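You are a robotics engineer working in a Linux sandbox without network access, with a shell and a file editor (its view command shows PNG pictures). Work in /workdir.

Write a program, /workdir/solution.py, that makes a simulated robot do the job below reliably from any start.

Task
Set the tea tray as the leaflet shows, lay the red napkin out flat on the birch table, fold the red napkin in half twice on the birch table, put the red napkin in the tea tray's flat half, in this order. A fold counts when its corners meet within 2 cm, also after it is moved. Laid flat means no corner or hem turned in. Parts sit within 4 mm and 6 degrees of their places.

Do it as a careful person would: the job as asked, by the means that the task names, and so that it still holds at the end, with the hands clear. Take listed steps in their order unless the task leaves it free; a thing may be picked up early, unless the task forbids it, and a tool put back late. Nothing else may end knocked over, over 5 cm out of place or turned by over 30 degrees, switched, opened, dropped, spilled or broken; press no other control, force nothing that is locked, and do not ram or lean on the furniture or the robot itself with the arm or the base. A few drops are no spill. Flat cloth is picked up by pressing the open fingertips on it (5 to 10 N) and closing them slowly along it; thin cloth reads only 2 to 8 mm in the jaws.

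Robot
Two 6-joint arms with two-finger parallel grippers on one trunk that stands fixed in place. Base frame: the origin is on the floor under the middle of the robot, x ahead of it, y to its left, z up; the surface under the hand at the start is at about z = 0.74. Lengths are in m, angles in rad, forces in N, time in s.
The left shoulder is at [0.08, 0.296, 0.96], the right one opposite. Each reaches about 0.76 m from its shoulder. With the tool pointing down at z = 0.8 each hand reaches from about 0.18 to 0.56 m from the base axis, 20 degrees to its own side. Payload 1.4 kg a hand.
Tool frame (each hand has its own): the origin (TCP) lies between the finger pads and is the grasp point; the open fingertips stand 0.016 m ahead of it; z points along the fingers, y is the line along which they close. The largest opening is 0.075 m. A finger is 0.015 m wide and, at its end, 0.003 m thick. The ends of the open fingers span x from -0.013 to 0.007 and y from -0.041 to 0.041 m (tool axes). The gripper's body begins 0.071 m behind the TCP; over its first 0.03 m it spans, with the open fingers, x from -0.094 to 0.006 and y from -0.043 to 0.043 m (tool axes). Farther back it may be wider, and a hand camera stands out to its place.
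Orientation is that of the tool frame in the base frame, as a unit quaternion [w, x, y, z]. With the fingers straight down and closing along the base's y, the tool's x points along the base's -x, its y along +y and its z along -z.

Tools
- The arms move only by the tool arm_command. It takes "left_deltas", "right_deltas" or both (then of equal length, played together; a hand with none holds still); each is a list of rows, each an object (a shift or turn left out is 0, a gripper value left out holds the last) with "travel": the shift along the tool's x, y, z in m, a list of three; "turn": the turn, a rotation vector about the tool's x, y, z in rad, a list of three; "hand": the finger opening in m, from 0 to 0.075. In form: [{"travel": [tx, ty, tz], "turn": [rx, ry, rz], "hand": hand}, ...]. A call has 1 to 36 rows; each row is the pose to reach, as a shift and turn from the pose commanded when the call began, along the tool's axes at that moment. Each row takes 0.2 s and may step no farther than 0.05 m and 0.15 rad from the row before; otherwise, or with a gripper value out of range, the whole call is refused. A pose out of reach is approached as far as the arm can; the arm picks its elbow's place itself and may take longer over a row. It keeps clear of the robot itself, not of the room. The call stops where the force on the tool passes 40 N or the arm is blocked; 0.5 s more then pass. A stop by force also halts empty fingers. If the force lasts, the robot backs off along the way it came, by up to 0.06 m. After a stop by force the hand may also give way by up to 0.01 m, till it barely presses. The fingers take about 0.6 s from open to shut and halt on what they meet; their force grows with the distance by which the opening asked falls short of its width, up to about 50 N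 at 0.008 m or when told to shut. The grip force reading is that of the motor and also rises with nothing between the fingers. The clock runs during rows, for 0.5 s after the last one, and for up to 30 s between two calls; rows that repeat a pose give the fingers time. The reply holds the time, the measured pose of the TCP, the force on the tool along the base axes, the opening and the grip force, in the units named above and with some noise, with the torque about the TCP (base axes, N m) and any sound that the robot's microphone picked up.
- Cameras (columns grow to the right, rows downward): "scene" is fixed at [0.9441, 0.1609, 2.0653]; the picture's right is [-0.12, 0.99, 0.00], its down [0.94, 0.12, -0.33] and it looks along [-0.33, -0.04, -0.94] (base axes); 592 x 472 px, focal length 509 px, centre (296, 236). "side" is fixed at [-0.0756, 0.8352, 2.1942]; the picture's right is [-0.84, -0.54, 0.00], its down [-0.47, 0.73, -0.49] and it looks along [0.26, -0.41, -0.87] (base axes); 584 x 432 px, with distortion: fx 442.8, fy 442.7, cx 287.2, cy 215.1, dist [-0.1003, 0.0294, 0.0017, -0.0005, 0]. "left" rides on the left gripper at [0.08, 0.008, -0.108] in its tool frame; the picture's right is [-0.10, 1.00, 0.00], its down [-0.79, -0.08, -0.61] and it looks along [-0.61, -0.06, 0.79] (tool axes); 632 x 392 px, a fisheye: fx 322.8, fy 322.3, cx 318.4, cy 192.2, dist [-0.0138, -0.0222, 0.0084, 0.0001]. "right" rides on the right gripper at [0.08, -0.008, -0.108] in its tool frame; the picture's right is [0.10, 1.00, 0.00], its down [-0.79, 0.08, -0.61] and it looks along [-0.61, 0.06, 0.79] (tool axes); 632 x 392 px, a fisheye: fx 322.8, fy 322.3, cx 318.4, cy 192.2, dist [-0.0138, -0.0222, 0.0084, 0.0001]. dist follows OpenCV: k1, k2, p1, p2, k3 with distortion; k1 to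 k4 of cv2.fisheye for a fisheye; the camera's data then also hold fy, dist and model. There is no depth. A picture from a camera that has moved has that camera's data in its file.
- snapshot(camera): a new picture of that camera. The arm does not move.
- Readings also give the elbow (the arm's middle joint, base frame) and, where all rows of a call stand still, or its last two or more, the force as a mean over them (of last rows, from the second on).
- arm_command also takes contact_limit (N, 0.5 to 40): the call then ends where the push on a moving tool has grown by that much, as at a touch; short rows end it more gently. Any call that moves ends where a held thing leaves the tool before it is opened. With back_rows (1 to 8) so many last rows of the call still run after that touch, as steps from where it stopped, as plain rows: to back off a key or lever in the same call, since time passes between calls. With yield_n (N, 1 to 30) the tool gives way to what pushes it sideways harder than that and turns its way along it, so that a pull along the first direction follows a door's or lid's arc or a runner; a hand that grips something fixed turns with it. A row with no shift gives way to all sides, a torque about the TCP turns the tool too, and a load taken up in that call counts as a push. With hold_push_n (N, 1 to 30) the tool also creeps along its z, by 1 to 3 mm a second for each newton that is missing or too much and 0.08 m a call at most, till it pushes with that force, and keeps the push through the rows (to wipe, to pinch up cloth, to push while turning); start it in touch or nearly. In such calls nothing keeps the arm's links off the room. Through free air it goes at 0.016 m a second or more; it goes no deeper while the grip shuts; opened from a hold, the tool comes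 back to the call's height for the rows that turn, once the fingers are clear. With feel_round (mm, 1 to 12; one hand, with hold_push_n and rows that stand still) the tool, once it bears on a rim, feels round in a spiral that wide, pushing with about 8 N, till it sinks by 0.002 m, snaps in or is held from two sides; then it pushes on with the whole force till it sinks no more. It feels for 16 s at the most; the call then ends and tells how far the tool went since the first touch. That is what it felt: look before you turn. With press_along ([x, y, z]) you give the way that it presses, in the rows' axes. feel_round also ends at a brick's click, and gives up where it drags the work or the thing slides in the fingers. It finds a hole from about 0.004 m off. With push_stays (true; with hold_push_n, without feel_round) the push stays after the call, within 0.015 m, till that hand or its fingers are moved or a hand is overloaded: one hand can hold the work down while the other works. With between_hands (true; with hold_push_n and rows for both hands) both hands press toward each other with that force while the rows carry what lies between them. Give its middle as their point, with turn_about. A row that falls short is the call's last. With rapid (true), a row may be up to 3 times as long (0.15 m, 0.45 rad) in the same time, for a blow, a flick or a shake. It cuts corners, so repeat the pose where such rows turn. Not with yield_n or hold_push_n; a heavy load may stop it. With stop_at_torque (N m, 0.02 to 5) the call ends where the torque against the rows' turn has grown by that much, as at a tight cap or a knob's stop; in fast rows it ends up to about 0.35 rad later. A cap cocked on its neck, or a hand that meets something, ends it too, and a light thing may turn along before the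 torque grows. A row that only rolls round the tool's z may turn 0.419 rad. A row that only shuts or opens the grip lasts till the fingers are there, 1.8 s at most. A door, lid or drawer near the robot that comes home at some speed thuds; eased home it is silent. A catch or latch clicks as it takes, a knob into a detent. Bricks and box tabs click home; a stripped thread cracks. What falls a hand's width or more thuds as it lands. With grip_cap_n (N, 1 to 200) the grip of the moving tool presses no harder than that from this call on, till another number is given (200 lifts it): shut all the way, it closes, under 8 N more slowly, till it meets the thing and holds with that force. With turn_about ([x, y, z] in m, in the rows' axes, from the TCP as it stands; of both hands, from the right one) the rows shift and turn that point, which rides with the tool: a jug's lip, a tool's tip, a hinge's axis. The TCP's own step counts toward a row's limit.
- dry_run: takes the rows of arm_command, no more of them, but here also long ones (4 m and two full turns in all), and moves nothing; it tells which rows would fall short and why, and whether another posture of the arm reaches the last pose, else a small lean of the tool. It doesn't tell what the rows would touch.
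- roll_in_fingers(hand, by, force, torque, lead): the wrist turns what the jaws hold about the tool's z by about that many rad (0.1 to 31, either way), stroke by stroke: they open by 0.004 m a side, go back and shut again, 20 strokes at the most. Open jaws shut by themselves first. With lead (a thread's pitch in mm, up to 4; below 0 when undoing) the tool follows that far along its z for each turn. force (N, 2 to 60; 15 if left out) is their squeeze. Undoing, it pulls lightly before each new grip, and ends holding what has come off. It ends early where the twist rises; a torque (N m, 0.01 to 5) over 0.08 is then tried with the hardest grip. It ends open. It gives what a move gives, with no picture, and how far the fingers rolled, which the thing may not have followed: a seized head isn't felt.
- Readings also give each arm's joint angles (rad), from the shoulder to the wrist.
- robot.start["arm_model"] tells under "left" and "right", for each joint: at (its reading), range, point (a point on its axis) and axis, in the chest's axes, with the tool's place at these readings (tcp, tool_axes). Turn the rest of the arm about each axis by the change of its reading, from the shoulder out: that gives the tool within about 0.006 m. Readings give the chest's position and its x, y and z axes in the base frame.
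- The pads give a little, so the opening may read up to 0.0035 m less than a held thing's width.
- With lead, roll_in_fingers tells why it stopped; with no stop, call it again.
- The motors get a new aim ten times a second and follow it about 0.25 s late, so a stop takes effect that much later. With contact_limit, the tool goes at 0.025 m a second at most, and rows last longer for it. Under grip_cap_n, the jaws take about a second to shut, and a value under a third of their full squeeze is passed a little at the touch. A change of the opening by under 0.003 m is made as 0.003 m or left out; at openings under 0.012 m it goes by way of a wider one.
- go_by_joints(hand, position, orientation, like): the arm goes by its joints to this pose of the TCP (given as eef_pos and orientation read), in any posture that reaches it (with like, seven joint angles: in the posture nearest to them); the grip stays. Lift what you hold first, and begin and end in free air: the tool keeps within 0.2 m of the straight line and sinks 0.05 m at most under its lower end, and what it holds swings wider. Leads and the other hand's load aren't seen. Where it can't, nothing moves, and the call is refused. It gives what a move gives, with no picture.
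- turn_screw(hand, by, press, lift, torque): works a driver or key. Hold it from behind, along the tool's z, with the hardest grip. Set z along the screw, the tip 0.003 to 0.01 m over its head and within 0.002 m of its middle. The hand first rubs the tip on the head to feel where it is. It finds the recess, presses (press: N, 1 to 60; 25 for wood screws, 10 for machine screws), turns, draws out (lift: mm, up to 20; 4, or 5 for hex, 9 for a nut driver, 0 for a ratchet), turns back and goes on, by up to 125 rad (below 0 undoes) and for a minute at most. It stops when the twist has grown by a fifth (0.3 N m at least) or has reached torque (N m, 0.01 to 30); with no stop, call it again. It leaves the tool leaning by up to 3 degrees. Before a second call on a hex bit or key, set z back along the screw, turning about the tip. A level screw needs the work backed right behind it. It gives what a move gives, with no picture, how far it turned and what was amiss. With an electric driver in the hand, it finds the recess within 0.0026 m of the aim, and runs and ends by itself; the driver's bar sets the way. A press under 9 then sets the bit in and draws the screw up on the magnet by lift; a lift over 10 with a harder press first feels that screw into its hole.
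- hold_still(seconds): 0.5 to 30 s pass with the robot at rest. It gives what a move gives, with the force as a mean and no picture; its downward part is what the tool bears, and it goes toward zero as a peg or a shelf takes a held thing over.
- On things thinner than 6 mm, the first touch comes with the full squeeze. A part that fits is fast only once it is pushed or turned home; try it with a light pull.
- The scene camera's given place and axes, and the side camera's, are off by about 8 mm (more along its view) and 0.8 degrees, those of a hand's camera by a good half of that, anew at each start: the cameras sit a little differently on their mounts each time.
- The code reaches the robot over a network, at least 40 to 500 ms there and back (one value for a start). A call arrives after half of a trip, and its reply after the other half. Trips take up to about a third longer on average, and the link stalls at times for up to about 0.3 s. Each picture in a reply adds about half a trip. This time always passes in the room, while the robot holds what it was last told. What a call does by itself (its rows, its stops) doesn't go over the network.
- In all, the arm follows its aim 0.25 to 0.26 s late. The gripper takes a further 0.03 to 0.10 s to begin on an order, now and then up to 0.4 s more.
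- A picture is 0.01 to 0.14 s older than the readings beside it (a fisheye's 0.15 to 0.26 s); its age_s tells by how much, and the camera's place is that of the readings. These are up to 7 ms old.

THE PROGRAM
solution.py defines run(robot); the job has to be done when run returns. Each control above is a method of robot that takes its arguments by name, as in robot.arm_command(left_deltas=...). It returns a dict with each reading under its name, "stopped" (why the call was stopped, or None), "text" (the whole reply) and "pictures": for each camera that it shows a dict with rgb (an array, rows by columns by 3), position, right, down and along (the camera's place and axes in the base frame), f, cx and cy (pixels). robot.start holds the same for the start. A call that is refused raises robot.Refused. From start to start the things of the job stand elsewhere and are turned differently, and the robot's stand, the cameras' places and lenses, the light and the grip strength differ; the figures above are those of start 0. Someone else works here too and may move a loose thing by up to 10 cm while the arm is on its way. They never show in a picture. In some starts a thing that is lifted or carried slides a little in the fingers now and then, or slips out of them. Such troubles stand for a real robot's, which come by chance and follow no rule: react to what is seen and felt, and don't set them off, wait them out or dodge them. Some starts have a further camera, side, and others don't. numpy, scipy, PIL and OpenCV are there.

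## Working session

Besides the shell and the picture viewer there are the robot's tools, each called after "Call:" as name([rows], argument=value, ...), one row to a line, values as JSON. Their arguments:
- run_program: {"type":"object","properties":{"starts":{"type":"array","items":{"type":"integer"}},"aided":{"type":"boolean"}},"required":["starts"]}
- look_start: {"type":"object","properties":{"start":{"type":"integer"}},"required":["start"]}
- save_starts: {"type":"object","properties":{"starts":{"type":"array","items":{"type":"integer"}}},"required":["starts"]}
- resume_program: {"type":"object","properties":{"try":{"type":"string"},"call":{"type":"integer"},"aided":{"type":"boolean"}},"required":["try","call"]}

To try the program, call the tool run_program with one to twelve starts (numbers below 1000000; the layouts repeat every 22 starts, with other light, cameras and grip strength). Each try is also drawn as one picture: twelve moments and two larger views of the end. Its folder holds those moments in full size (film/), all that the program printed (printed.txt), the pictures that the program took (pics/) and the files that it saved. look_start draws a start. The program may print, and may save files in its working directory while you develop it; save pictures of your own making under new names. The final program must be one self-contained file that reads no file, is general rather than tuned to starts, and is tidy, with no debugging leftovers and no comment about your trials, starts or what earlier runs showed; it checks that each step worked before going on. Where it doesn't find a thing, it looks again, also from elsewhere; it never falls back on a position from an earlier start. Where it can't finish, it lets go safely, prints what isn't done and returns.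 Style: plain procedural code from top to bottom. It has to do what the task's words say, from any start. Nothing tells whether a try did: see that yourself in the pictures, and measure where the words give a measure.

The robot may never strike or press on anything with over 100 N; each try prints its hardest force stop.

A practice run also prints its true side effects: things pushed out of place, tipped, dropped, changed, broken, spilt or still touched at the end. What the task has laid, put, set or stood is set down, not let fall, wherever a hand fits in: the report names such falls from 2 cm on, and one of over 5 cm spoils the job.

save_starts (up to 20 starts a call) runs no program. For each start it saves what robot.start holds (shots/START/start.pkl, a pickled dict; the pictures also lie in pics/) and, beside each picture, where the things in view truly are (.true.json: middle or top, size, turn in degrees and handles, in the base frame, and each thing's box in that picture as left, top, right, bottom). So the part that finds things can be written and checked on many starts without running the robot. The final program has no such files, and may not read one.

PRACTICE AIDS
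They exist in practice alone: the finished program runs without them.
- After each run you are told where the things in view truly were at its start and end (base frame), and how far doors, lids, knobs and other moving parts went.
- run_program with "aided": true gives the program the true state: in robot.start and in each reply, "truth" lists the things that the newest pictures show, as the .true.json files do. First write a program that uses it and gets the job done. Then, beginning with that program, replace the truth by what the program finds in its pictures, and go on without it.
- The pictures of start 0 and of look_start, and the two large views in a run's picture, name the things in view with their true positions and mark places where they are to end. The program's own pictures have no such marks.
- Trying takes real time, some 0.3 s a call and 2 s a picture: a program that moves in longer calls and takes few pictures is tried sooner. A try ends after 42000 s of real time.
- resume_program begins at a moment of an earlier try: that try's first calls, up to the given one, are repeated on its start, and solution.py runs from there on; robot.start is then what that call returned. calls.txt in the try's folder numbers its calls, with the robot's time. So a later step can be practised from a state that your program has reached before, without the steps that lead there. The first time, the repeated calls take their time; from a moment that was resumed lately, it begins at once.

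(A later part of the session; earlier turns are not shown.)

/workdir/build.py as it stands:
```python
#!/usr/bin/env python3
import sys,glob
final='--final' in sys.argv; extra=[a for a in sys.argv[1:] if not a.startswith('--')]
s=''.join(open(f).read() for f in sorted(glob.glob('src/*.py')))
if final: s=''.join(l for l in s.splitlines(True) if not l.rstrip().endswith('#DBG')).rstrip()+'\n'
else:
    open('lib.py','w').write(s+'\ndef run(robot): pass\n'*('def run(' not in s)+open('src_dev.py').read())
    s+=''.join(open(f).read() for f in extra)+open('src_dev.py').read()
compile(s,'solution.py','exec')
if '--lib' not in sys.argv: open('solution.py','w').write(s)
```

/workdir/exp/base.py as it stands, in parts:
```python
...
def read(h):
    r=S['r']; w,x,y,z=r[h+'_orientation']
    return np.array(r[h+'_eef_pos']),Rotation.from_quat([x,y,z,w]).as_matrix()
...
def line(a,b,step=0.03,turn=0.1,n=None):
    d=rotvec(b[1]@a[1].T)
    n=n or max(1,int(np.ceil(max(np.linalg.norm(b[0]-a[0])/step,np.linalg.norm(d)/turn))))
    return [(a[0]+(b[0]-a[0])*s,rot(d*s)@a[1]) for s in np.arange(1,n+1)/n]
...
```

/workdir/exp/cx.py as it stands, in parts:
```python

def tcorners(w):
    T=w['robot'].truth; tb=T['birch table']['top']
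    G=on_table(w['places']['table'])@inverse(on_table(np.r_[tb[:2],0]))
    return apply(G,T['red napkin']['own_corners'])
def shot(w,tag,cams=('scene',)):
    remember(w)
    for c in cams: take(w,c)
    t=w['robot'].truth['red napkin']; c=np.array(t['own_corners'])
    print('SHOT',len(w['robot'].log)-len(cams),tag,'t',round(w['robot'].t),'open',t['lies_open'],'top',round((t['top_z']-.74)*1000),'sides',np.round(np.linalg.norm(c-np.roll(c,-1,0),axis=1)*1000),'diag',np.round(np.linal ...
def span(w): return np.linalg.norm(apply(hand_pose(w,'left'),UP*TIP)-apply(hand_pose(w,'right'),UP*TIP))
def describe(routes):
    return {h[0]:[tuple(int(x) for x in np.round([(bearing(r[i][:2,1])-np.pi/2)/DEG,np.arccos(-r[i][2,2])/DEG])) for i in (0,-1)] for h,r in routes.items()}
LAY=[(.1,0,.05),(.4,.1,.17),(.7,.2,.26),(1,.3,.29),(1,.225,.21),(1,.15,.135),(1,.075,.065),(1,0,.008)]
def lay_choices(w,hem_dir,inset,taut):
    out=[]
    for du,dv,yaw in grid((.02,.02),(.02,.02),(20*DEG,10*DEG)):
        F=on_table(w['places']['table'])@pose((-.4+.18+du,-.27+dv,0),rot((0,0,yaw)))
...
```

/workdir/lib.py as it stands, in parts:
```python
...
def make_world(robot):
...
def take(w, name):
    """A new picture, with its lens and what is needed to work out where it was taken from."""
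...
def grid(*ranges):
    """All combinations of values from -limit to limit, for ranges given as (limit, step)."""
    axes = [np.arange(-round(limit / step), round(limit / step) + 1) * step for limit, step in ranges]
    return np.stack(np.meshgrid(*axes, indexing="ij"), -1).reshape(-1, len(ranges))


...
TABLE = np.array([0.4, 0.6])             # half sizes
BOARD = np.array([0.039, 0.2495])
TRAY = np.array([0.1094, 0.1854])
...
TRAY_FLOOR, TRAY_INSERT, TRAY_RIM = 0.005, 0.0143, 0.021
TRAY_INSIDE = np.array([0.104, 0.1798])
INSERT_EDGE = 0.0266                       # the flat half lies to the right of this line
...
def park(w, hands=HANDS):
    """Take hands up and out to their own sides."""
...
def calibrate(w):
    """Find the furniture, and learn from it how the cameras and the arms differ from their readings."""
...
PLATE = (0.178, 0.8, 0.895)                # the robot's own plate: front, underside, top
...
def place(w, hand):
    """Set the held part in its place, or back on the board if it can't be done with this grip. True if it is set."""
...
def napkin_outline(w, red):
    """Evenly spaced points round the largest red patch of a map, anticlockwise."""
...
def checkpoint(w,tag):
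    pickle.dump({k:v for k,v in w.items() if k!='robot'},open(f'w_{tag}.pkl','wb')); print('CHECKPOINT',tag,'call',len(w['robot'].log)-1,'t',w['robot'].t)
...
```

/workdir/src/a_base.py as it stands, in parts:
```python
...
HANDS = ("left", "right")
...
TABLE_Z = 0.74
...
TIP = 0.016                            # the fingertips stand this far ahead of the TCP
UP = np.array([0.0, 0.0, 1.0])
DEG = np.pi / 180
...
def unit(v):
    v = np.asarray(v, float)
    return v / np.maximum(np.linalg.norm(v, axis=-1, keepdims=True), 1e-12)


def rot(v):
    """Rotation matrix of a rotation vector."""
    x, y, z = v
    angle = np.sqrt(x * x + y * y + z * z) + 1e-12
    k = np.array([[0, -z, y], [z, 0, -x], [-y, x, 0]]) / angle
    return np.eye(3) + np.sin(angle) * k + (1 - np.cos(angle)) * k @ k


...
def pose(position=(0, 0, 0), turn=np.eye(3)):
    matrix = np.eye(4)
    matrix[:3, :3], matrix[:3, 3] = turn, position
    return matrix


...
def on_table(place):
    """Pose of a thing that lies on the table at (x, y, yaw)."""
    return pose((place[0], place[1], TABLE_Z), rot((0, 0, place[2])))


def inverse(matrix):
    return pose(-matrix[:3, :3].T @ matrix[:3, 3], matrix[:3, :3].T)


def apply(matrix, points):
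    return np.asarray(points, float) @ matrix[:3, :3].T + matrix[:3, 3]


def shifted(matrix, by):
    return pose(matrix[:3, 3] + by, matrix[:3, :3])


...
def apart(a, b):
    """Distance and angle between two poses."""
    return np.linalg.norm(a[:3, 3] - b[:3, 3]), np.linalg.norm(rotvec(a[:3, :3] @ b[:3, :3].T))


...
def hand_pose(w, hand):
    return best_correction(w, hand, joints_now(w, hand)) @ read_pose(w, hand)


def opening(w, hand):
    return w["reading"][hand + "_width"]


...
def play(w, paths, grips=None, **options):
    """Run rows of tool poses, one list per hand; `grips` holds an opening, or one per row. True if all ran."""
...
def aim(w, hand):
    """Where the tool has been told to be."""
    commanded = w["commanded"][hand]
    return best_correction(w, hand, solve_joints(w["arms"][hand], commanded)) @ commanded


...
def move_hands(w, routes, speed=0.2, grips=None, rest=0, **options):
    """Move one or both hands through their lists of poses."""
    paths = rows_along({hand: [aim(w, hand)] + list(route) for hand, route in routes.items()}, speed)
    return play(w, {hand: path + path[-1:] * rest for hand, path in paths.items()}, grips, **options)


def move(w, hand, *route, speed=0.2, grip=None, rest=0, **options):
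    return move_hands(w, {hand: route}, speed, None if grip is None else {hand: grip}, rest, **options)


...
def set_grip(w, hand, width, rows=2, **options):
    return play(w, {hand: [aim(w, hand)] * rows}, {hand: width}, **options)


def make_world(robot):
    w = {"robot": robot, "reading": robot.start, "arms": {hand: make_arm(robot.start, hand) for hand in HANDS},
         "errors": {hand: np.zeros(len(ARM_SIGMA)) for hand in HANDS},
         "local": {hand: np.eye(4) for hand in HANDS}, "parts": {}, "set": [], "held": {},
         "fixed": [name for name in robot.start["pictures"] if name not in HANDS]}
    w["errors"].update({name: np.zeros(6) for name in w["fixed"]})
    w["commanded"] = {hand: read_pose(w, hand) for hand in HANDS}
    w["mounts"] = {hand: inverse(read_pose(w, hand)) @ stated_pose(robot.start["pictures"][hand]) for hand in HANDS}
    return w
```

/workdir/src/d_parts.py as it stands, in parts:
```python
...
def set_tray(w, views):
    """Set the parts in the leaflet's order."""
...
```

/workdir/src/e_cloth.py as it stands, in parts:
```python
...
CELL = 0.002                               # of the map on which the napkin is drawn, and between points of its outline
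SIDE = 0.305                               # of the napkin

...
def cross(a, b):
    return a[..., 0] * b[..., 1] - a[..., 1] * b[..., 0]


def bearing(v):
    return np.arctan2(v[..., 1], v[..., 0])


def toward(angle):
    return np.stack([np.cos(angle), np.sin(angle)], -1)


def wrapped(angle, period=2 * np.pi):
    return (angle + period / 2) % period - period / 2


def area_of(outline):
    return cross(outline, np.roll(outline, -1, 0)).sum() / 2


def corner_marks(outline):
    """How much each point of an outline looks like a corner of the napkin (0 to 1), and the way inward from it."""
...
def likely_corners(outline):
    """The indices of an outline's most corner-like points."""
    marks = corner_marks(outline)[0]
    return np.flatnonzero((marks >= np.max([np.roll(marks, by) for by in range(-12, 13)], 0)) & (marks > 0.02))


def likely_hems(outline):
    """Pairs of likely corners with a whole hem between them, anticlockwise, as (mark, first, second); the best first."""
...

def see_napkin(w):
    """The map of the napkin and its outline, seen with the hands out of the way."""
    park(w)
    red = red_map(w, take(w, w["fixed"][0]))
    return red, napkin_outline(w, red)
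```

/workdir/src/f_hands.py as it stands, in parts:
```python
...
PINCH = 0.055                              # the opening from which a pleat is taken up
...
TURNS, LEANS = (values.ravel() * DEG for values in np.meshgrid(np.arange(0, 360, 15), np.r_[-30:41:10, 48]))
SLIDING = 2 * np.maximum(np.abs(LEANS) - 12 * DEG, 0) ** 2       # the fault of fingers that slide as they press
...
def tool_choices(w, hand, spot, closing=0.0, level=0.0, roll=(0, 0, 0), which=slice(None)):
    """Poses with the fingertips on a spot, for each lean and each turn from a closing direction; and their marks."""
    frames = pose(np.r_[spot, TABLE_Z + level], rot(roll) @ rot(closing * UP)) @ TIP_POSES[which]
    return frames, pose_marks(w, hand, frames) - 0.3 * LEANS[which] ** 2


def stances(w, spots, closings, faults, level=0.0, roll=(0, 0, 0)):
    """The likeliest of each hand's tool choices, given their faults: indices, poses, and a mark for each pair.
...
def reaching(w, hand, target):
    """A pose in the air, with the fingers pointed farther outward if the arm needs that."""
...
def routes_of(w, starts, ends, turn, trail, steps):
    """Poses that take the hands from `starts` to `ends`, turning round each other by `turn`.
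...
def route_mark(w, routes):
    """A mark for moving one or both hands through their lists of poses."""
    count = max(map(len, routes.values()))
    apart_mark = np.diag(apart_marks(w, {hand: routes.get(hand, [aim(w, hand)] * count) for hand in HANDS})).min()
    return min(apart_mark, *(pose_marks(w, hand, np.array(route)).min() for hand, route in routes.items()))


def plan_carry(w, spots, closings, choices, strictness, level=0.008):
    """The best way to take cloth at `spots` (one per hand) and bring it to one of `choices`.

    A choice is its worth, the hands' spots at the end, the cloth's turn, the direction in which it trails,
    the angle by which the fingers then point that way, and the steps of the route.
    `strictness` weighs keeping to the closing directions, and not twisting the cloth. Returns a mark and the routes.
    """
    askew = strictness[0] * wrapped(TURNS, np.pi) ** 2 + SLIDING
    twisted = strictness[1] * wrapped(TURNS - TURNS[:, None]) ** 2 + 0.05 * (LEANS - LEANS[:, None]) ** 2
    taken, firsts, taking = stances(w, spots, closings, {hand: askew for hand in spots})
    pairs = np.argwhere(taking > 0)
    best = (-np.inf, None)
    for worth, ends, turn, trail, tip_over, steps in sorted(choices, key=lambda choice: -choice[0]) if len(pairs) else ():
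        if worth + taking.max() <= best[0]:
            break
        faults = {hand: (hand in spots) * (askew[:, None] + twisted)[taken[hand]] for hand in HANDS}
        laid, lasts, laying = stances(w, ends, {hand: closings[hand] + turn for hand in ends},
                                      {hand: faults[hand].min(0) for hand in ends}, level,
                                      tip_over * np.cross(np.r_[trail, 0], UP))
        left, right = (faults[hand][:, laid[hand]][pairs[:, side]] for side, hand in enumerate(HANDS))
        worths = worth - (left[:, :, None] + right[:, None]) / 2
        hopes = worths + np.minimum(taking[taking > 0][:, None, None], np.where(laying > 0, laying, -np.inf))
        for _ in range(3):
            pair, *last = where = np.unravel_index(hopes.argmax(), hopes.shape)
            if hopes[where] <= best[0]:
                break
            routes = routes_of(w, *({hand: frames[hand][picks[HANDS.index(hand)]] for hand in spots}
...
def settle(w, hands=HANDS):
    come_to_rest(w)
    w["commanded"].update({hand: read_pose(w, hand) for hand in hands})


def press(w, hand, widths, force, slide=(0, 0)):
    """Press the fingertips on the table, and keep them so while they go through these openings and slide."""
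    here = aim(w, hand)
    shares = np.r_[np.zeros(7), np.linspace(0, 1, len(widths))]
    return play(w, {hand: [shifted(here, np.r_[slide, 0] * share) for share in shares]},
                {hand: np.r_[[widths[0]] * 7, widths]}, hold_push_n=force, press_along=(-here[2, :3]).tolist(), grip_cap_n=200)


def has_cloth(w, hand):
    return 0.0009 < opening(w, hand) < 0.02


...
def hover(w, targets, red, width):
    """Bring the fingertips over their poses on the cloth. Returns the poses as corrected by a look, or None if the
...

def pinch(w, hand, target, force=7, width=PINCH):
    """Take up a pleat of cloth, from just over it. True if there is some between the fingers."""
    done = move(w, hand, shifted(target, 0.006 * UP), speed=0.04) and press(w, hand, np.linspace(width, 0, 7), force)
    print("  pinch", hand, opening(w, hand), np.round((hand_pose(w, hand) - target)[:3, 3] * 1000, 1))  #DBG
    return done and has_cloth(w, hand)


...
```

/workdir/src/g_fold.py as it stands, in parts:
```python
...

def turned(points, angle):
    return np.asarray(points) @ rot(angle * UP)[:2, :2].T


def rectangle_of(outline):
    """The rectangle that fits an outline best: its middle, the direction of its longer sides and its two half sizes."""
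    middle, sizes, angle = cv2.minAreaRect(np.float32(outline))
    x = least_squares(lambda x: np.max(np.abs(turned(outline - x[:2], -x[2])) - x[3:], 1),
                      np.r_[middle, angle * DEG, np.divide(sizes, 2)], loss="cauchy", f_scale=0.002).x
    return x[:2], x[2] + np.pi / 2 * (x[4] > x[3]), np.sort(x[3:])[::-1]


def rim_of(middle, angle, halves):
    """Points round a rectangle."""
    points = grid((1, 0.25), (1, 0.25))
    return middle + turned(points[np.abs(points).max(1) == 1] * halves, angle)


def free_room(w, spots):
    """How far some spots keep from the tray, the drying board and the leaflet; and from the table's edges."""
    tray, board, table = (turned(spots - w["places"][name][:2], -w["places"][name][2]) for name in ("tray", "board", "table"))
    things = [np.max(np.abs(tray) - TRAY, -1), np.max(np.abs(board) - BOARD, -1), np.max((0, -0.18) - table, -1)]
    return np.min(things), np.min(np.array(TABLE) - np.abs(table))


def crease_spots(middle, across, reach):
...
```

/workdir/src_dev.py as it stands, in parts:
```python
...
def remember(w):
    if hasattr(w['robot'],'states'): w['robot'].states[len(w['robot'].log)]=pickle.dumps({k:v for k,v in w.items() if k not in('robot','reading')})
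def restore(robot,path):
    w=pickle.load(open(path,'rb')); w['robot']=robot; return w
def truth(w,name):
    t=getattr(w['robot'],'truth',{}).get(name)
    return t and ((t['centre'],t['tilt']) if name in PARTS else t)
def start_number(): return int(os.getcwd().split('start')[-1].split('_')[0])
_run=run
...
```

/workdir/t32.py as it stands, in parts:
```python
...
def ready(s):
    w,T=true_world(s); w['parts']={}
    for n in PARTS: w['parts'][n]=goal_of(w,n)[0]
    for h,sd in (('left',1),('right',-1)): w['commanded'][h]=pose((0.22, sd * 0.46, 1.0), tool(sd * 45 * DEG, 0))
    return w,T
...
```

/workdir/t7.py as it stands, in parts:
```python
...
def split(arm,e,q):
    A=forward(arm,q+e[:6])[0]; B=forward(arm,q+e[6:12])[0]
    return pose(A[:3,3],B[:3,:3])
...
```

```bash
cd /workdir && cp -r src src_bak6 && git status 2>/dev/null | head -1; python3 - <<'E'
import re
s=open('src/e_cloth.py').read()
s=s.replace("SIDE = 0.305 ","SIDE = 0.31  ")
s=s.replace('''def see_napkin(w):''','''def turned(points, angle):
    return np.asarray(points) @ rot(angle * UP)[:2, :2].T


def sides_of(corners):
    return np.roll(corners, -1, 0) - corners


def beyond(corners, points):
    """How far points lie outside a polygon whose corners run anticlockwise (below 0: inside)."""
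    return cross(points[:, None] - corners, unit(sides_of(corners))).max(1)


def four_corners(outline):
    """The corners of the four straight sides that fit an outline best, anticlockwise."""
    corners = cv2.boxPoints(cv2.minAreaRect(np.float32(outline))).astype(float)
    corners = corners[::int(np.sign(area_of(corners)))]

    def misfit(x):
        return np.r_[beyond(x.reshape(4, 2), outline), 0.1 * (x - corners.ravel())]

    return least_squares(misfit, corners.ravel(), loss="cauchy", f_scale=0.002).x.reshape(4, 2)


def see_napkin(w):''')
open('src/e_cloth.py','w').write(s)

s=open('src/f_hands.py').read()
s=s.replace('''def plan_carry(w, spots, closings, choices, strictness, level=0.008):
    """The best way to take cloth at `spots` (one per hand) and bring it to one of `choices`.

    A choice is its worth, the hands' spots at the end, the cloth's turn, the direction in which it trails,
    the angle by which the fingers then point that way, and the steps of the route.
''','''def plan_carry(w, spots, closings, choices, strictness, level=0.008):
    """The best way to take cloth at `spots` (one per hand) and bring it to one of `choices`.

    A choice is its worth, the hands' spots and closing directions at the end, the cloth's turn, the direction in
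    which it trails, the angle by which the fingers then point that way, and the steps of the route.
''')
s=s.replace('''    for worth, ends, turn, trail, tip_over, steps in sorted(choices, key=lambda choice: -choice[0]) if len(pairs) else ():
        if worth + taking.max() <= best[0]:
            break
''','''    for worth, ends, directions, turn, trail, tip_over, steps in sorted(choices, key=lambda choice: -choice[0]):
        if not len(pairs) or worth + taking.max() <= best[0]:
            break
''')
s=s.replace('''stances(w, ends, {hand: closings[hand] + turn for hand in ends},
                                      {hand: faults[hand].min(0) for hand in ends}, level,
''','''stances(w, ends, directions, {hand: faults[hand].min(0) for hand in ends}, level,
''')
i=s.index('def pinch(')
s=s[:i]+'''def pinch(w, hand, target, force, width=PINCH):
    """Take up a pleat of cloth, from just over it. True if there is some between the fingers."""
    if not move(w, hand, shifted(target, 0.006 * UP), speed=0.04):
        return False
    press(w, hand, np.linspace(width, 0, 7), force)
    if opening(w, hand) > 0.006:
        set_grip(w, hand, 0)
    print("  pinch", hand, opening(w, hand), np.round((hand_pose(w, hand) - target)[:3, 3] * 1000, 1))  #DBG
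    return has_cloth(w, hand)


def withdraw(w, hands, width=0.02):
    """Open the fingers a little and draw them back from the cloth."""
    play(w, {hand: [aim(w, hand)] * 2 for hand in hands}, {hand: max(width, opening(w, hand)) for hand in hands})
    move_hands(w, {hand: [reaching(w, hand, aim(w, hand) @ pose((0, 0, -0.05)))] for hand in hands}, speed=0.06)
    settle(w, hands)


def open_on_table(w, hand, outward=(0, 0)):
    """Let a pleat go by opening the fingers while they press on it, which spreads it out again."""
    press(w, hand, np.linspace(0, PINCH, 5), 4, outward)


def take_cloth(w, red, routes, forces):
    """Pinch the cloth where the routes begin. True if each hand holds it; else it is left lying."""
    targets = hover(w, {hand: route[0] for hand, route in routes.items()}, red, PINCH)
    if targets is None:
        return False
    order = sorted(targets, key=lambda hand: -targets[hand][2, 2])      # leaning fingers drag the cloth, so they go first
    for index, hand in enumerate(order):
        if not pinch(w, hand, targets[hand], forces[hand]):
            for other in order[:index + 1]:
                open_on_table(w, other)
            withdraw(w, order)
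            return False
    settle(w, order)
    return True


def span(w, where):
    return np.subtract(*(apply(where(w, hand), UP * TIP) for hand in HANDS))


def pull_taut(w, routes, lag):
    """Part the hands till the cloth holds them back by `lag`; returns the routes, kept that far apart."""
    settle(w)
    for _ in range(7):
        step = 0.007 * unit(span(w, aim))
        move_hands(w, {hand: [shifted(aim(w, hand), side * step)] for hand, side in zip(HANDS, (1, -1))}, 0.05, rest=3)
        if np.linalg.norm(span(w, aim)) - np.linalg.norm(span(w, hand_pose)) > lag or not holding(w, HANDS):
            break
    planned = np.subtract(*(apply(routes[hand][-1], UP * TIP) for hand in HANDS))
    step = (unit(planned) * np.linalg.norm(span(w, aim)) - planned) / 2
    print("  taut", _, np.round(np.linalg.norm([span(w, aim), span(w, hand_pose), planned], axis=1) * 1000))  #DBG
    return {hand: [shifted(frame, side * step) for frame in routes[hand]] for hand, side in zip(HANDS, (1, -1))}


def holding(w, hands):
    return all(has_cloth(w, hand) for hand in hands)


def carry(w, routes, speed, lag=0):
    """Follow routes with the cloth, pulling it taut at their highest step. True if it was held all the way.

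    If it slips from one hand, the other still lays it down.
    """
    top = 1 + max(range(len(routes["left" if "left" in routes else "right"])),
                  key=lambda index: round(min(apply(route[index], UP * TIP)[2] for route in routes.values()), 2) + index * 1e-4)
    done = move_hands(w, {hand: route[1:top] for hand, route in routes.items()}, speed, rest=2)
    routes = {hand: route[top:] for hand, route in routes.items()}
    if lag and holding(w, routes):
        routes = pull_taut(w, routes, lag)
    shot(w, "hang", list(routes))  #DBG
    for _ in range(3):
        if move_hands(w, routes, 0.8 * speed, rest=2):
            return done and holding(w, routes)
        done, routes = False, {hand: route[-1:] for hand, route in routes.items()}
    return False
'''
open('src/f_hands.py','w').write(s)
E
git mv 2>/dev/null; mv src/g_fold.py src/h_fold.py
cat > src/g_lay.py <<'E'


# ---------------------------------------------------------------- laying the napkin flat

CORNER = 0.0226                            # a corner is pinched this far in, along its diagonal
HELD = 0.028                               # the fingertips then hold the cloth this far from both hems
LAYING = [(0.1, 0, 0.05), (0.4, 0.1, 0.17), (0.7, 0.2, 0.26), (1, 0.3, 0.29), (1, 0.225, 0.21), (1, 0.15, 0.135),
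          (1, 0.075, 0.065), (1, 0, 0.008)]


def table_spot(w, ahead, aside):
    """A spot given by its distance from the table's near edge and from its middle line."""
    return apply(on_table(w["places"]["table"]), (ahead - TABLE[0], aside, 0))[:2]


def rim_of(middle, angle, halves):
    """Points round a rectangle."""
    points = grid((1, 0.25), (1, 0.25))
    return middle + turned(points[np.abs(points).max(1) == 1] * halves, angle)


def free_room(w, spots):
    """How far some spots keep from the tray, the drying board and the leaflet; and from the table's edges."""
    tray, board, table = (turned(spots - w["places"][name][:2], -w["places"][name][2]) for name in ("tray", "board", "table"))
    things = [np.max(np.abs(tray) - TRAY, -1), np.max(np.abs(board) - BOARD, -1), np.max((0, -0.18) - table, -1)]
    return np.min(things), np.min(np.array(TABLE) - np.abs(table))


def crease_spots(middle, across, reach):
    """The hands' spots on a line: the left hand's to the left, as seen along the direction `across`."""
    return {hand: middle + side * reach * toward(across + np.pi / 2) for hand, side in zip(HANDS, (1, -1))}


def crease_mark(w, middle, across, reach):
    """How well the hands can take the two ends of a crease."""
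    askew = {hand: 30 * wrapped(TURNS, np.pi) ** 2 + SLIDING for hand in HANDS}
    which, _, marks = stances(w, crease_spots(middle, across, reach), {hand: across for hand in HANDS}, askew)
    return np.max(marks - np.add.outer(*(askew[hand][which[hand]] for hand in HANDS)) / 2)


def flat_places(w):
    """Where the napkin can lie flat and be folded: (worth, its middle, its direction)."""
    places = []
    for ahead, aside, angle in grid((0.02, 0.01), (0.04, 0.02), (10 * DEG, 10 * DEG)) + (0.195, -0.29, 0):
        middle = table_spot(w, ahead, aside)
        things, edges = free_room(w, rim_of(middle, angle, (SIDE / 2, SIDE / 2)))
        if min(things, edges) > 0.012:
            worth = crease_mark(w, middle, angle, SIDE / 2 - 0.018) - 8 * max(0, 0.03 - things) - 8 * max(0, 0.03 - edges)
            places.append((worth - abs(angle), middle, angle))
    return sorted(places, key=lambda place: -place[0])[:8]


def plan_lay(w, corners, inward, places):
    """The best way to lay the napkin by two corners of a hem, whichever hand takes which: a mark and the routes."""
    plans = []
    for hands in (HANDS, HANDS[::-1]):
        spots, closings = dict(zip(hands, corners + CORNER * toward(inward))), dict(zip(hands, inward))
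        across = bearing(spots["left"] - spots["right"]) - np.pi / 2
        choices = [(worth, crease_spots(middle - (SIDE / 2 - HELD) * toward(angle), angle, SIDE / 2 - HELD - 0.015),
                    {"left": angle - np.pi / 4, "right": angle + np.pi / 4}, wrapped(angle - across), toward(angle), 0, LAYING)
                   for worth, middle, angle in places]
        plans.append(plan_carry(w, spots, closings, choices, (1.5, 1)))
    return max(plans, key=lambda plan: plan[0])


def lay_by_hem(w, red, routes):
    """Hang the napkin up by two corners and draw it down onto the table."""
    if take_cloth(w, red, routes, {hand: 7 for hand in routes}):
        carry(w, routes, 0.15, 0.014)
        settle(w)
        aside = unit(span(w, aim)[:2])
        for hand, side in zip(HANDS, (1, -1)):
            closing, ways = unit(aim(w, hand)[:2, 1]), np.array([side * aside, turned(aside, np.pi / 2)])
            open_on_table(w, hand, (PINCH / 2 * np.abs(ways @ closing) + 0.008) @ ways)
        withdraw(w, HANDS)


def drag_out(w, red, outline, places):
    """Take the napkin by one corner, or failing that by its edge, and draw it across the table."""
    marks, inward = corner_marks(outline)
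    plans = []
    for index in set(likely_corners(outline)) | set(range(0, len(outline), 40)):
        spot = outline[index] + CORNER * toward(inward[index])
        for hand in HANDS:
            choices = [(marks[index] + w["chance"].uniform(0, 0.3), {hand: places[0][1] - 0.18 * toward(angle)}, {hand: angle},
                        wrapped(angle - inward[index]), toward(angle), 0, LAYING) for angle in (-45 * DEG, 0, 45 * DEG)]
            plans.append(plan_carry(w, {hand: spot}, {hand: inward[index]}, choices, (0.5, 0.05)))
    routes = max(plans, key=lambda plan: plan[0])[1]
    print("  drag out", routes and describe(routes))  #DBG
    if routes and take_cloth(w, red, routes, {hand: 7 for hand in routes}):
        carry(w, routes, 0.15)
        settle(w)
        for hand in routes:
            open_on_table(w, hand)
        withdraw(w, routes)


def stroke(w, red, spot, by):
    """Press the fingertips on the cloth and slide them along the table. False if no hand gets there."""
    options = []
    for hand in HANDS:
        frames, marks = tool_choices(w, hand, spot)
        marks = np.minimum(marks, tool_choices(w, hand, spot + by)[1])
        options.append((marks.max(), hand, frames[marks.argmax()]))
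    mark, hand, target = max(options, key=lambda option: option[0])
    print("  stroke", hand, round(mark, 2), np.round(spot, 3), np.round(by * 1000))  #DBG
    targets = hover(w, {hand: target}, red, 0.02) if mark > -0.1 else None
    if targets and move(w, hand, shifted(targets[hand], 0.006 * UP), speed=0.04):
        press(w, hand, [0.02] * (2 + int(np.linalg.norm(by) / 0.008)), 4, by)
        withdraw(w, [hand])
    return targets is not None


def flaws_of(outline):
    """The napkin's corners, how far the cloth falls short of each, and how far its hems are from full and straight."""
    corners = four_corners(outline)
    hems = max(np.abs(beyond(corners, outline)).max(), SIDE - 0.004 - np.linalg.norm(sides_of(corners), axis=1).min())
    return corners, cdist(corners, outline).min(1), hems


def lay_flat(w):
    """Lay the napkin out till its outline is a full square. Returns its map and its corners."""
    for _ in range(4):
        red, outline = see_napkin(w)
        corners, lacks, hems = flaws_of(outline)
        shot(w, "flat", w["fixed"][:1])  #DBG
        print("FLAT", round(area_of(outline) / SIDE ** 2, 3), np.round(np.linalg.norm(sides_of(corners), axis=1) * 1000), np.round(lacks * 1000), round(hems * 1000), np.round(free_room(w, outline), 3))  #DBG
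        if lacks.max() < 0.008 and hems < 0.012:
            return red, corners
        if _ == 3:
            break
        places, inward, best = flat_places(w), corner_marks(outline)[1], (-np.inf, None)
        for mark, *ends in likely_hems(outline)[:4]:
            worth, routes = plan_lay(w, outline[ends], inward[ends], places)
            print("  hem", round(mark, 2), np.round(outline[ends], 2).tolist(), round(worth, 2), routes and describe(routes))  #DBG
            best = max(best, (worth + 2 * mark, routes), key=lambda plan: plan[0])
        if best[1]:
            lay_by_hem(w, red, best[1])
        else:
            drag_out(w, red, outline, places)
    return red, corners
E
cat > src/h_fold.py <<'E'


# ---------------------------------------------------------------- folding

BITE = 0.018                               # a pleat reaches this far up between the fingers
HANG = SIDE / 2 - BITE                     # how far the hems hang below the fingertips


def lifted_to(far):
    """Steps that lift cloth by its crease till it hangs free, and carry it to `far` from where it is to end."""
    high = HANG + 0.035
    return [(0, 0, 0.4 * high), (0, 0, 0.8 * high)] + [(share, share * far, high) for share in (0.25, 0.5, 0.75, 1)]


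def first_fold_places(w):
    """Ways to lay the first fold: the crease is drawn toward the robot's left, and some way on so that no hem stays
    rolled under. Each is (worth, the crease's middle, the direction across it, trailing sign, tip-over, steps)."""
    steps = lifted_to(0.2) + [(1, 0.19, HANG + 0.01), (1, 0.12, 0.075), (1, 0.055, 0.01), (1, 0, 0)]
    places = []
    for ahead, aside, across in grid((0.08, 0.02), (0.09, 0.03), (15 * DEG, 15 * DEG)) + (0.16, -0.25, -60 * DEG):
        middle = table_spot(w, ahead, aside)
        things, edges = free_room(w, rim_of(middle + 0.04 * toward(across), across, (SIDE / 4 + 0.04, SIDE / 2)))
        if things > 0.005 and edges > -0.07:
            worth = crease_mark(w, middle, across + np.pi / 2, SIDE / 4 - 0.01)
            worth -= 5 * max(0, 0.025 - things) + 3 * max(0, 0.01 - edges)
            places.append((worth, middle - (SIDE / 4 - BITE) * toward(across), across, 1, 35 * DEG, steps))
    return places


def second_fold_places(w):
    """Ways to lay the second fold: it is drawn up over the table's near edge, which sweeps all four layers back."""
    places = []
    for ahead, aside, across, tip_over in grid((0.03, 0.015), (0.06, 0.03), (15 * DEG, 15 * DEG), (20 * DEG, 20 * DEG)):
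        ahead, across, tip_over = ahead + 0.15, across + 15 * DEG, tip_over + 10 * DEG
        crease = table_spot(w, ahead, aside - 0.24)
        things, edges = free_room(w, rim_of(crease - (SIDE / 4 - BITE) * toward(across), across, (SIDE / 4, SIDE / 4)))
        behind = min(0.045 + SIDE / 4 * np.sin(across), table_spot(w, 0, aside - 0.24)[0] - PLATE[0] - 0.022)
        far = (ahead + behind) / np.cos(across)
        if things > 0.01 and behind > 0.02 + SIDE / 4 * np.sin(across):
            worth = 0.2 * tip_over - across - 10 * max(0, 0.005 - edges) - 5 * max(0, 0.04 - things)
            steps = lifted_to(far) + [(1, far, HANG - 0.03), (1, 0.02, 0.02), (1, 0, 0)]
            places.append((worth, crease, across, -1, tip_over, steps))
    return places


def middle_lines(corners, first, inset):
    """The hands' spots on the line from the middle of a side to the middle of the opposite one."""
    left, right = (np.roll(corners, -first, 0)[index:index + 2].mean(0) for index in (0, 2))
    along = unit(left - right)
    return {"left": left - inset[0] * along, "right": right + inset[1] * along}


def plan_fold(w, lines, places):
    """The best way to fold along one of `lines` (the hands' spots on it) onto one of `places`: a mark and the routes."""
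    plans = []
    for spots in lines:
        along = spots["left"] - spots["right"]
        closing, reach = bearing(along) - np.pi / 2, np.linalg.norm(along) / 2
        choices = [(worth, crease_spots(middle, across, reach), {hand: across for hand in HANDS},
                    wrapped(across - closing), sign * toward(across), *way) for worth, middle, across, sign, *way in places]
        plans.append(plan_carry(w, spots, {hand: closing for hand in HANDS}, choices, (30, 3)))
    return max(plans, key=lambda plan: plan[0])


def fold(w, red, lines, places, forces, lag):
    """Lift the napkin by a middle line and lay it down with both halves trailing. True if that went as planned."""
    mark, routes = plan_fold(w, lines, places)
    print("  fold", round(mark, 2), routes and describe(routes))  #DBG
    if not routes or not take_cloth(w, red, routes, forces):
        return False
    done = carry(w, routes, 0.1, lag)
    w["crease"] = [apply(hand_pose(w, hand), UP * TIP)[:2] for hand in HANDS]
    withdraw(w, HANDS)
    return done


def first_fold(w, red, corners):
    lines = [middle_lines(corners, first, (0.018, 0.018)) for first in range(4)]
    return fold(w, red, lines, first_fold_places(w), {"left": 7, "right": 7}, 0.008)


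def second_fold(w, red, corners):
    first = np.linalg.norm(corners + sides_of(corners) / 2 - np.mean(w["crease"], 0), axis=1).argmin()
    return fold(w, red, [middle_lines(corners, first, (0.012, 0.006))], second_fold_places(w), {"left": 7, "right": 11}, 0)


# ---------------------------------------------------------------- putting the napkin in the tray

def plan_to_tray(w, corner, inward, inset):
    """The left hand's best route for drawing the folded napkin by its closed corner into the tray's flat half."""
    tray, best = w["places"]["tray"], (-np.inf, None)
    trail = toward(tray[2] - 135 * DEG)
    frames, marks = tool_choices(w, "left", corner + inset * toward(inward), inward + np.pi / 2)
    marks = marks - 10 * wrapped(TURNS, np.pi) ** 2 - SLIDING / 2
    turn = wrapped(bearing(trail) - inward)
    for nearer in (0, 0.012):
        middle = apply(on_table(tray), (-nearer, (INSERT_EDGE - TRAY_INSIDE[1]) / 2, 0))[:2]
        tip = np.r_[middle - (SIDE / 8 ** 0.5 - inset) * trail, TABLE_Z + TRAY_FLOOR + 0.012]
        for index in np.argsort(-marks)[:6]:
            start = frames[index]
            end = pose(tip, rot(turn * UP) @ start[:3, :3]) @ pose(-TIP * UP)
            steps = [(0, 0, 0.035), (0.5, 0.08, 0.035), (1, 0.16, 0.035), (1, 0.08, 0.03), (1, 0.02, 0.02), (1, 0, 0)]
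            routes = routes_of(w, {"left": start}, {"left": end}, turn, trail, steps)
            mark = route_mark(w, routes)
            if mark > 0 and min(mark, marks[index]) - 20 * nearer > best[0]:
                best = (min(mark, marks[index]) - 20 * nearer, routes)
    return best


def put_in_tray(w, red, corners, inset=0.022, force=11):
    corner = corners[np.linalg.norm(corners - w["crease"][0], axis=1).argmin()]
    mark, routes = plan_to_tray(w, corner, bearing(corners.mean(0) - corner), inset)
    print("  to tray", round(mark, 2), routes and describe(routes))  #DBG
    if not routes or not take_cloth(w, red, routes, {"left": force}):
        return False
    done = carry(w, routes, 0.08)
    withdraw(w, ["left"])
    return done
E
python3 - <<'E'
s=open('/workdir/src_dev.py').read()
s=s.replace("def start_number()",'''def tcorners(w):
    T=w['robot'].truth; tb=T['birch table']['top']
    return apply(on_table(w['places']['table'])@inverse(on_table(np.r_[tb[:2],0])),T['red napkin']['own_corners'])
def shot(w,tag,cams=('scene',)):
    remember(w)
    for c in cams: take(w,c)
    t=w['robot'].truth.get('red napkin')
    if not t: print('SHOT',len(w['robot'].log)-len(cams),tag,'t',round(w['robot'].t)); return
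    c=np.array(t['own_corners']); I=lambda x: np.round(np.array(x)*1000).astype(int).tolist()
    print('SHOT',len(w['robot'].log)-len(cams),tag,'t',round(w['robot'].t),'open',t['lies_open'],'top',I(t['top_z']-.74),'sides',I(np.linalg.norm(c-np.roll(c,-1,0),axis=1)),'diag',I(np.linalg.norm(c[:2]-c[2:],axis=1)),'z',I(c[:,2]-.74),'w',I([opening(w,'left')*10,opening(w,'right')*10]))
def describe(routes):
    return {h[0]:[tuple(int(x) for x in np.round([(bearing(r[i][:2,1])-np.pi/2)/DEG,np.arccos(-r[i][2,2])/DEG])) for i in (0,-1)] for h,r in routes.items()}
def resumed(robot,path):
    w=restore(robot,path); w['reading']=robot.hold_still(seconds=.5); settle(w); w['chance']=np.random.default_rng(0); return w
def run_number(): return int(os.getcwd().split('/')[-1].split('_')[0])
def start_number()''')
open('/workdir/src_dev.py','w').write(s)
s=open('/workdir/src/a_base.py').read()
s=s.replace('''"held": {},
''','''"held": {},
         "chance": np.random.default_rng(0),
''')
open('/workdir/src/a_base.py','w').write(s)
E
./build.py --lib; cat > t33.py <<'E'
from t32 import *
import time
def uv(w,p): return tuple(int(x) for x in np.round((p[:2]-w['places']['table'][:2]+(.4,0))*100))
def tilt(R): return {h[0]:tuple(int(x) for x in np.round(np.arcsin(r[-1][:2,2])/DEG)) for h,r in R.items()}
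def quad(mid,ang,hv): return mid+turned(np.array([(1,1),(-1,1),(-1,-1),(1,-1)])*hv,ang)
for s in map(int,sys.argv[1:]):
    w,T=ready(s); tb=w['places']['table']; t=[time.time()]
    P=flat_places(w); wo,mid,ang=P[0]; t.append(time.time())
    print(s,tb[:2],'flat',round(wo,2),uv(w,mid),round(ang/DEG),end=' ')
    c=quad(mid,ang,(SIDE/2,SIDE/2)); m,R=plan_lay(w,c[1:3],np.array([ang-np.pi/4,ang+np.pi/4]),P); t.append(time.time()); print('relay',round(m,2),R and describe(R))
    m,R=plan_fold(w,[middle_lines(c,k,(.018,.018)) for k in range(4)],first_fold_places(w)); t.append(time.time())
    print('   fold1',round(m,2),R and describe(R),R and [uv(w,R[h][-1][:3,3]) for h in HANDS])
    if not R: continue
    e=np.array([apply(R[h][-1],UP*TIP)[:2] for h in HANDS]); c=bearing(e[0]-e[1])-np.pi/2; mid=e.mean(0)+(SIDE/4-BITE)*toward(c)
    m,R=plan_fold(w,[crease_spots(mid,c+np.pi/2,SIDE/4-.009)],second_fold_places(w)); t.append(time.time())
    print('   across',round(c/DEG),'fold2',round(m,2),R and describe(R),R and tilt(R),R and [uv(w,R[h][i][:3,3]) for i in (0,-1) for h in HANDS])
    if not R: continue
    e=np.array([apply(R[h][-1],UP*TIP)[:2] for h in HANDS]); c=bearing(e[0]-e[1])-np.pi/2; mid=e.mean(0)-(SIDE/4-BITE)*toward(c); C=quad(mid,c,(SIDE/4,SIDE/4))[0]
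    m,R=plan_to_tray(w,C,bearing(mid-C),.022); t.append(time.time()); print('   tray',round(m,2),R and describe(R),np.round(np.diff(t),1))
E
python3 t33.py 0 2 8 1 11 7
```

```text
0 [0.63 0.17] flat 1.0 (18, -33) 0 relay 1.99 {'l': [(45, 10), (45, 10)], 'r': [(-45, 10), (-45, 10)]}
   fold1 0.81 {'l': [(-90, 10), (-148, 42)], 'r': [(90, 10), (-20, 31)]} [(29, -24), (3, -31)]
   across -76 fold2 0.74 {'l': [(-76, 30), (-90, 41)], 'r': [(-256, 30), (90, 41)]} {'l': (-26, -30), 'r': (-26, 30)} [(16, -27), (19, -41), (16, -20), (16, -34)]
   tray 1.0 {'l': [(45, 0), (43, 35)]} [0.2 0.6 3.  1.9 0.1]
2 [0.63 0.17] flat 1.0 (18, -33) 0 relay 1.99 {'l': [(45, 10), (45, 10)], 'r': [(-45, 10), (-45, 10)]}
   fold1 0.81 {'l': [(-90, 10), (-148, 42)], 'r': [(90, 10), (-20, 31)]} [(29, -24), (3, -31)]
   across -76 fold2 0.74 {'l': [(-76, 30), (-90, 41)], 'r': [(-256, 30), (90, 41)]} {'l': (-26, -30), 'r': (-26, 30)} [(16, -27), (19, -41), (16, -20), (16, -34)]
   tray 1.0 {'l': [(45, 0), (42, 30)]} [0.1 0.6 3.1 1.7 0.1]
8 [0.68 0.07] flat 0.87 (18, -27) 0 relay 1.87 {'l': [(45, 0), (45, 0)], 'r': [(-45, 0), (-45, 0)]}
   fold1 1.29 {'l': [(-90, 20), (-135, 40)], 'r': [(90, 10), (27, 38)]} [(21, -13), (2, -33)]
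   across -45 fold2 0.61 {'l': [(-45, 40), (-90, 41)], 'r': [(-45, 20), (-90, 22)]} {'l': (-8, -40), 'r': (-9, 20)} [(10, -23), (20, -33), (15, -20), (15, -34)]
   tray -inf None [0.1 0.1 3.4 0.8 0.1]
1 [0.73 0.12] flat 0.82 (19, -27) 0 relay 1.82 {'l': [(-135, 0), (-135, 0)], 'r': [(-45, 0), (-45, 0)]}
   fold1 1.36 {'l': [(-90, 30), (-132, 39)], 'r': [(90, 0), (30, 35)]} [(24, -9), (1, -23)]
   across -60 fold2 0.69 {'l': [(-60, 30), (-90, 41)], 'r': [(-240, 30), (90, 31)]} {'l': (-8, -40), 'r': (-9, 30)} [(12, -16), (19, -28), (15, -17), (15, -31)]
   tray -0.25 {'l': [(30, 40), (30, 40)]} [0.1 0.3 2.1 0.6 0.1]
11 [0.73 0.12] flat 0.82 (19, -27) 0 relay 1.82 {'l': [(-135, 0), (-135, 0)], 'r': [(-45, 0), (-45, 0)]}
   fold1 1.36 {'l': [(-90, 30), (-132, 39)], 'r': [(90, 0), (30, 35)]} [(24, -9), (1, -23)]
   across -60 fold2 0.69 {'l': [(-60, 30), (-90, 41)], 'r': [(-240, 30), (90, 31)]} {'l': (-8, -40), 'r': (-9, 30)} [(12, -16), (19, -28), (15, -17), (15, -31)]
   tray -0.24 {'l': [(30, 40), (23, 40)]} [0.1 0.3 2.1 0.6 0.1]
7 [0.78 0.07] flat 0.02 (19, -27) 10 relay 0.76 {'l': [(-110, 20), (-95, 30)], 'r': [(-35, 0), (-35, 0)]}
   fold1 0.39 {'l': [(-80, 40), (-147, 35)], 'r': [(-260, 10), (15, 36)]} [(21, -9), (-5, -16)]
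   across -75 fold2 0.76 {'l': [(-75, 20), (-90, 31)], 'r': [(-75, 30), (-90, 31)]} {'l': (9, -30), 'r': (9, 30)} [(9, -12), (12, -26), (15, -14), (15, -28)]
   tray -2.54 {'l': [(15, 48), (9, 48)]} [0.1 0.2 1.1 0.4 0.1]
```

```bash
cd /workdir && python3 - <<'E'
s=open('src/f_hands.py').read()
s=s.replace("def pinch(w, hand, target, force, width=PINCH):","def pinch(w, hand, target, force, slide):")
s=s.replace("    press(w, hand, np.linspace(width, 0, 7), force)\n    if opening","    press(w, hand, np.linspace(PINCH, 0, 7), force, slide)\n    if opening")
s=s.replace("def take_cloth(w, red, routes, forces):","def take_cloth(w, red, routes, forces, slide=(0, 0)):")
s=s.replace("targets[hand], forces[hand]):","targets[hand], forces[hand], slide):")
open('src/f_hands.py','w').write(s)
s=open('src/g_lay.py').read()
s=s.replace("places.append((worth - abs(angle), middle, angle))","places.append((worth - abs(angle) + 0.5 * aside, middle, angle))")
open('src/g_lay.py','w').write(s)
s=open('src/h_fold.py').read()
s=s.replace("worth = 0.2 * tip_over - across - 10","worth = 0.2 * tip_over - across + 2 * aside - 10")
s=s.replace("worth -= 5 * max(0, 0.025 - things) + 3 * max(0, 0.01 - edges)","worth += 0.5 * aside - 5 * max(0, 0.025 - things) - 3 * max(0, 0.01 - edges)")
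i=s.index('def plan_to_tray')
s=s[:i]+'''def plan_to_tray(w, spot, closing, held, inward):
    """The left hand's best route for drawing the folded napkin by its closed corner into the tray's flat half."""
    tray, best = w["places"]["tray"], (-np.inf, None)
    trail = toward(tray[2] - 135 * DEG)
    frames, marks = tool_choices(w, "left", spot, closing)
    marks = marks - 10 * wrapped(TURNS, np.pi) ** 2 - SLIDING / 2
    turn = wrapped(bearing(trail) - inward)
    for nearer in (0, 0.012):
        middle = apply(on_table(tray), (-nearer, (INSERT_EDGE - TRAY_INSIDE[1]) / 2, 0))[:2]
        tip = np.r_[middle + turned(held, turn), TABLE_Z + TRAY_FLOOR + 0.012]
        for index in np.argsort(-marks)[:6]:
            start = frames[index]
            end = pose(tip, rot(turn * UP) @ start[:3, :3]) @ pose(-TIP * UP)
            steps = [(0.06, 0, 0.035), (0.5, 0.08, 0.035), (1, 0.16, 0.035), (1, 0.08, 0.03), (1, 0.02, 0.02), (1, 0, 0)]
            routes = routes_of(w, {"left": start}, {"left": end}, turn, trail, steps)
            mark = route_mark(w, routes)
            if mark > 0 and min(mark, marks[index]) - 20 * nearer > best[0]:
                best = (min(mark, marks[index]) - 20 * nearer, routes)
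    return best


def put_in_tray(w, red, corners, kind=0, force=11):
    corner = corners[np.linalg.norm(corners - w["crease"][0], axis=1).argmin()]
    inward = bearing(corners.mean(0) - corner)
    closing = inward - (kind == 2) * np.pi / 4
    held = corner + (0.04 * toward(inward) if kind < 2 else 0.03 * toward(closing) + 0.014 * toward(closing + np.pi / 2))
    slide = toward(closing) * PINCH / 2 * (kind != 1)
    mark, routes = plan_to_tray(w, held - toward(closing) * PINCH / 2, closing, held - corners.mean(0), inward)
    print("  to tray", round(mark, 2), routes and describe(routes))  #DBG
    if not routes or not take_cloth(w, red, routes, {"left": force}, slide):
        return False
    routes["left"][1] = shifted(routes["left"][1], np.r_[slide, 0])
    done = carry(w, routes, 0.08)
    withdraw(w, ["left"])
    return done
'''
open('src/h_fold.py','w').write(s)
s=open('t33.py').read()
s=s.replace("plan_to_tray(w,C,bearing(mid-C),.022)","plan_to_tray(w,C+.012*unit(mid-C),bearing(mid-C),C+.04*unit(mid-C)-mid,bearing(mid-C))")
open('t33.py','w').write(s)
E
cat > exp/f1.py <<'E'
def gaps(w):
    c=tcorners(w); return {f'{i}{j}':int(np.linalg.norm(c[i]-c[j])*1000) for i in range(4) for j in range(i)}
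def seen(w,tag):
    red,o=see_napkin(w); c=four_corners(o); shot(w,tag); print(tag.upper(),gaps(w),np.round(np.linalg.norm(sides_of(c),axis=1)*1000),round(np.abs(beyond(c,o)).max()*1000)); checkpoint(w,tag); return red,c
def cloth(w,stage=0,kind=0):
    if stage<1:
        red,c=lay_flat(w); checkpoint(w,'flat')
        if area_of(napkin_outline(w,red))<.88*SIDE**2: return
    if stage<2:
        red,o=see_napkin(w)
        if not first_fold(w,red,four_corners(o)): print('FAILED fold1')
    if stage<3:
        red,c=seen(w,'fold1')
        if area_of(c)>.7*SIDE**2: return
        if not second_fold(w,red,c): print('FAILED fold2')
    red,c=seen(w,'fold2')
    if area_of(c)>.4*SIDE**2: return
    if not put_in_tray(w,red,c,kind): print('FAILED tray')
    take(w,'left'); seen(w,'tray')
def run(robot):
    w=make_world(robot); views=calibrate(w)
    try: set_tray(w,views)
    except RuntimeError as e: print('PARTS FAILED',e)
    park(w); checkpoint(w,'parts'); cloth(w,0,start_number()%3)
E
./build.py exp/f1.py; python3 t33.py 0 8 1 7 | grep -v across; cat exp/p2.py; sed -n '/^def set_tray/,$p' src/d_parts.py
```

```text
0 [0.63 0.17] flat 0.86 (18, -27) 0 relay 1.86 {'l': [(45, 10), (45, 10)], 'r': [(-45, 10), (-45, 10)]}
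   fold1 0.77 {'l': [(90, 30), (-6, 43)], 'r': [(90, 10), (-3, 35)]} [(32, -21), (5, -28)]
   tray 0.99 {'l': [(-45, 10), (-33, 33)]} [0.1 0.2 3.9 1.  0.1]
8 [0.68 0.07] flat 0.74 (18, -27) 0 relay 1.74 {'l': [(45, 0), (45, 0)], 'r': [(-45, 0), (-45, 0)]}
   fold1 1.15 {'l': [(-90, 20), (-135, 40)], 'r': [(90, 10), (27, 38)]} [(21, -13), (2, -33)]
   tray 0.26 {'l': [(-30, 20), (-30, 30)]} [0.1 0.1 3.3 0.4 0.1]
1 [0.73 0.12] flat 0.68 (19, -27) 0 relay 1.68 {'l': [(-135, 0), (-135, 0)], 'r': [(-45, 0), (-45, 0)]}
   fold1 1.27 {'l': [(-90, 30), (-132, 39)], 'r': [(90, 0), (30, 35)]} [(24, -6), (1, -20)]
   tray 0.43 {'l': [(-45, 10), (-37, 48)]} [0.1 0.2 1.9 0.4 0.1]
7 [0.78 0.07] flat -0.12 (19, -27) 10 relay 0.62 {'l': [(-110, 20), (-95, 30)], 'r': [(-35, 0), (-35, 0)]}
   fold1 0.3 {'l': [(-80, 40), (-147, 35)], 'r': [(-260, 10), (15, 36)]} [(21, -9), (-5, -16)]
   tray -0.07 {'l': [(-30, 40), (-36, 44)]} [0.1 0.2 1.1 0.3 0.1]
def run(robot):
    w=make_world(robot)
    views=calibrate(w)
    checkpoint(w,'cal')
    try: set_tray(w,views)
    except RuntimeError as e: print(e)
    park(w)
    checkpoint(w,'set')
def set_tray(w, views):
    """Set the parts in the leaflet's order."""
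    find_parts(w, views)
    for name in PARTS:
        for _ in range(6):
            print("==", name, w["reading"]["t"])  #DBG
            if name not in w["parts"]:
                survey(w)
            if name not in w["parts"]:
                continue
            if not pick(w, "left", name):
                del w["parts"][name]
            elif place(w, "left"):
                w["set"].append(name)
                print("  SET", truth(w, name))  #DBG
                break
        else:
            raise RuntimeError("the " + name + " could not be set in its place")
```

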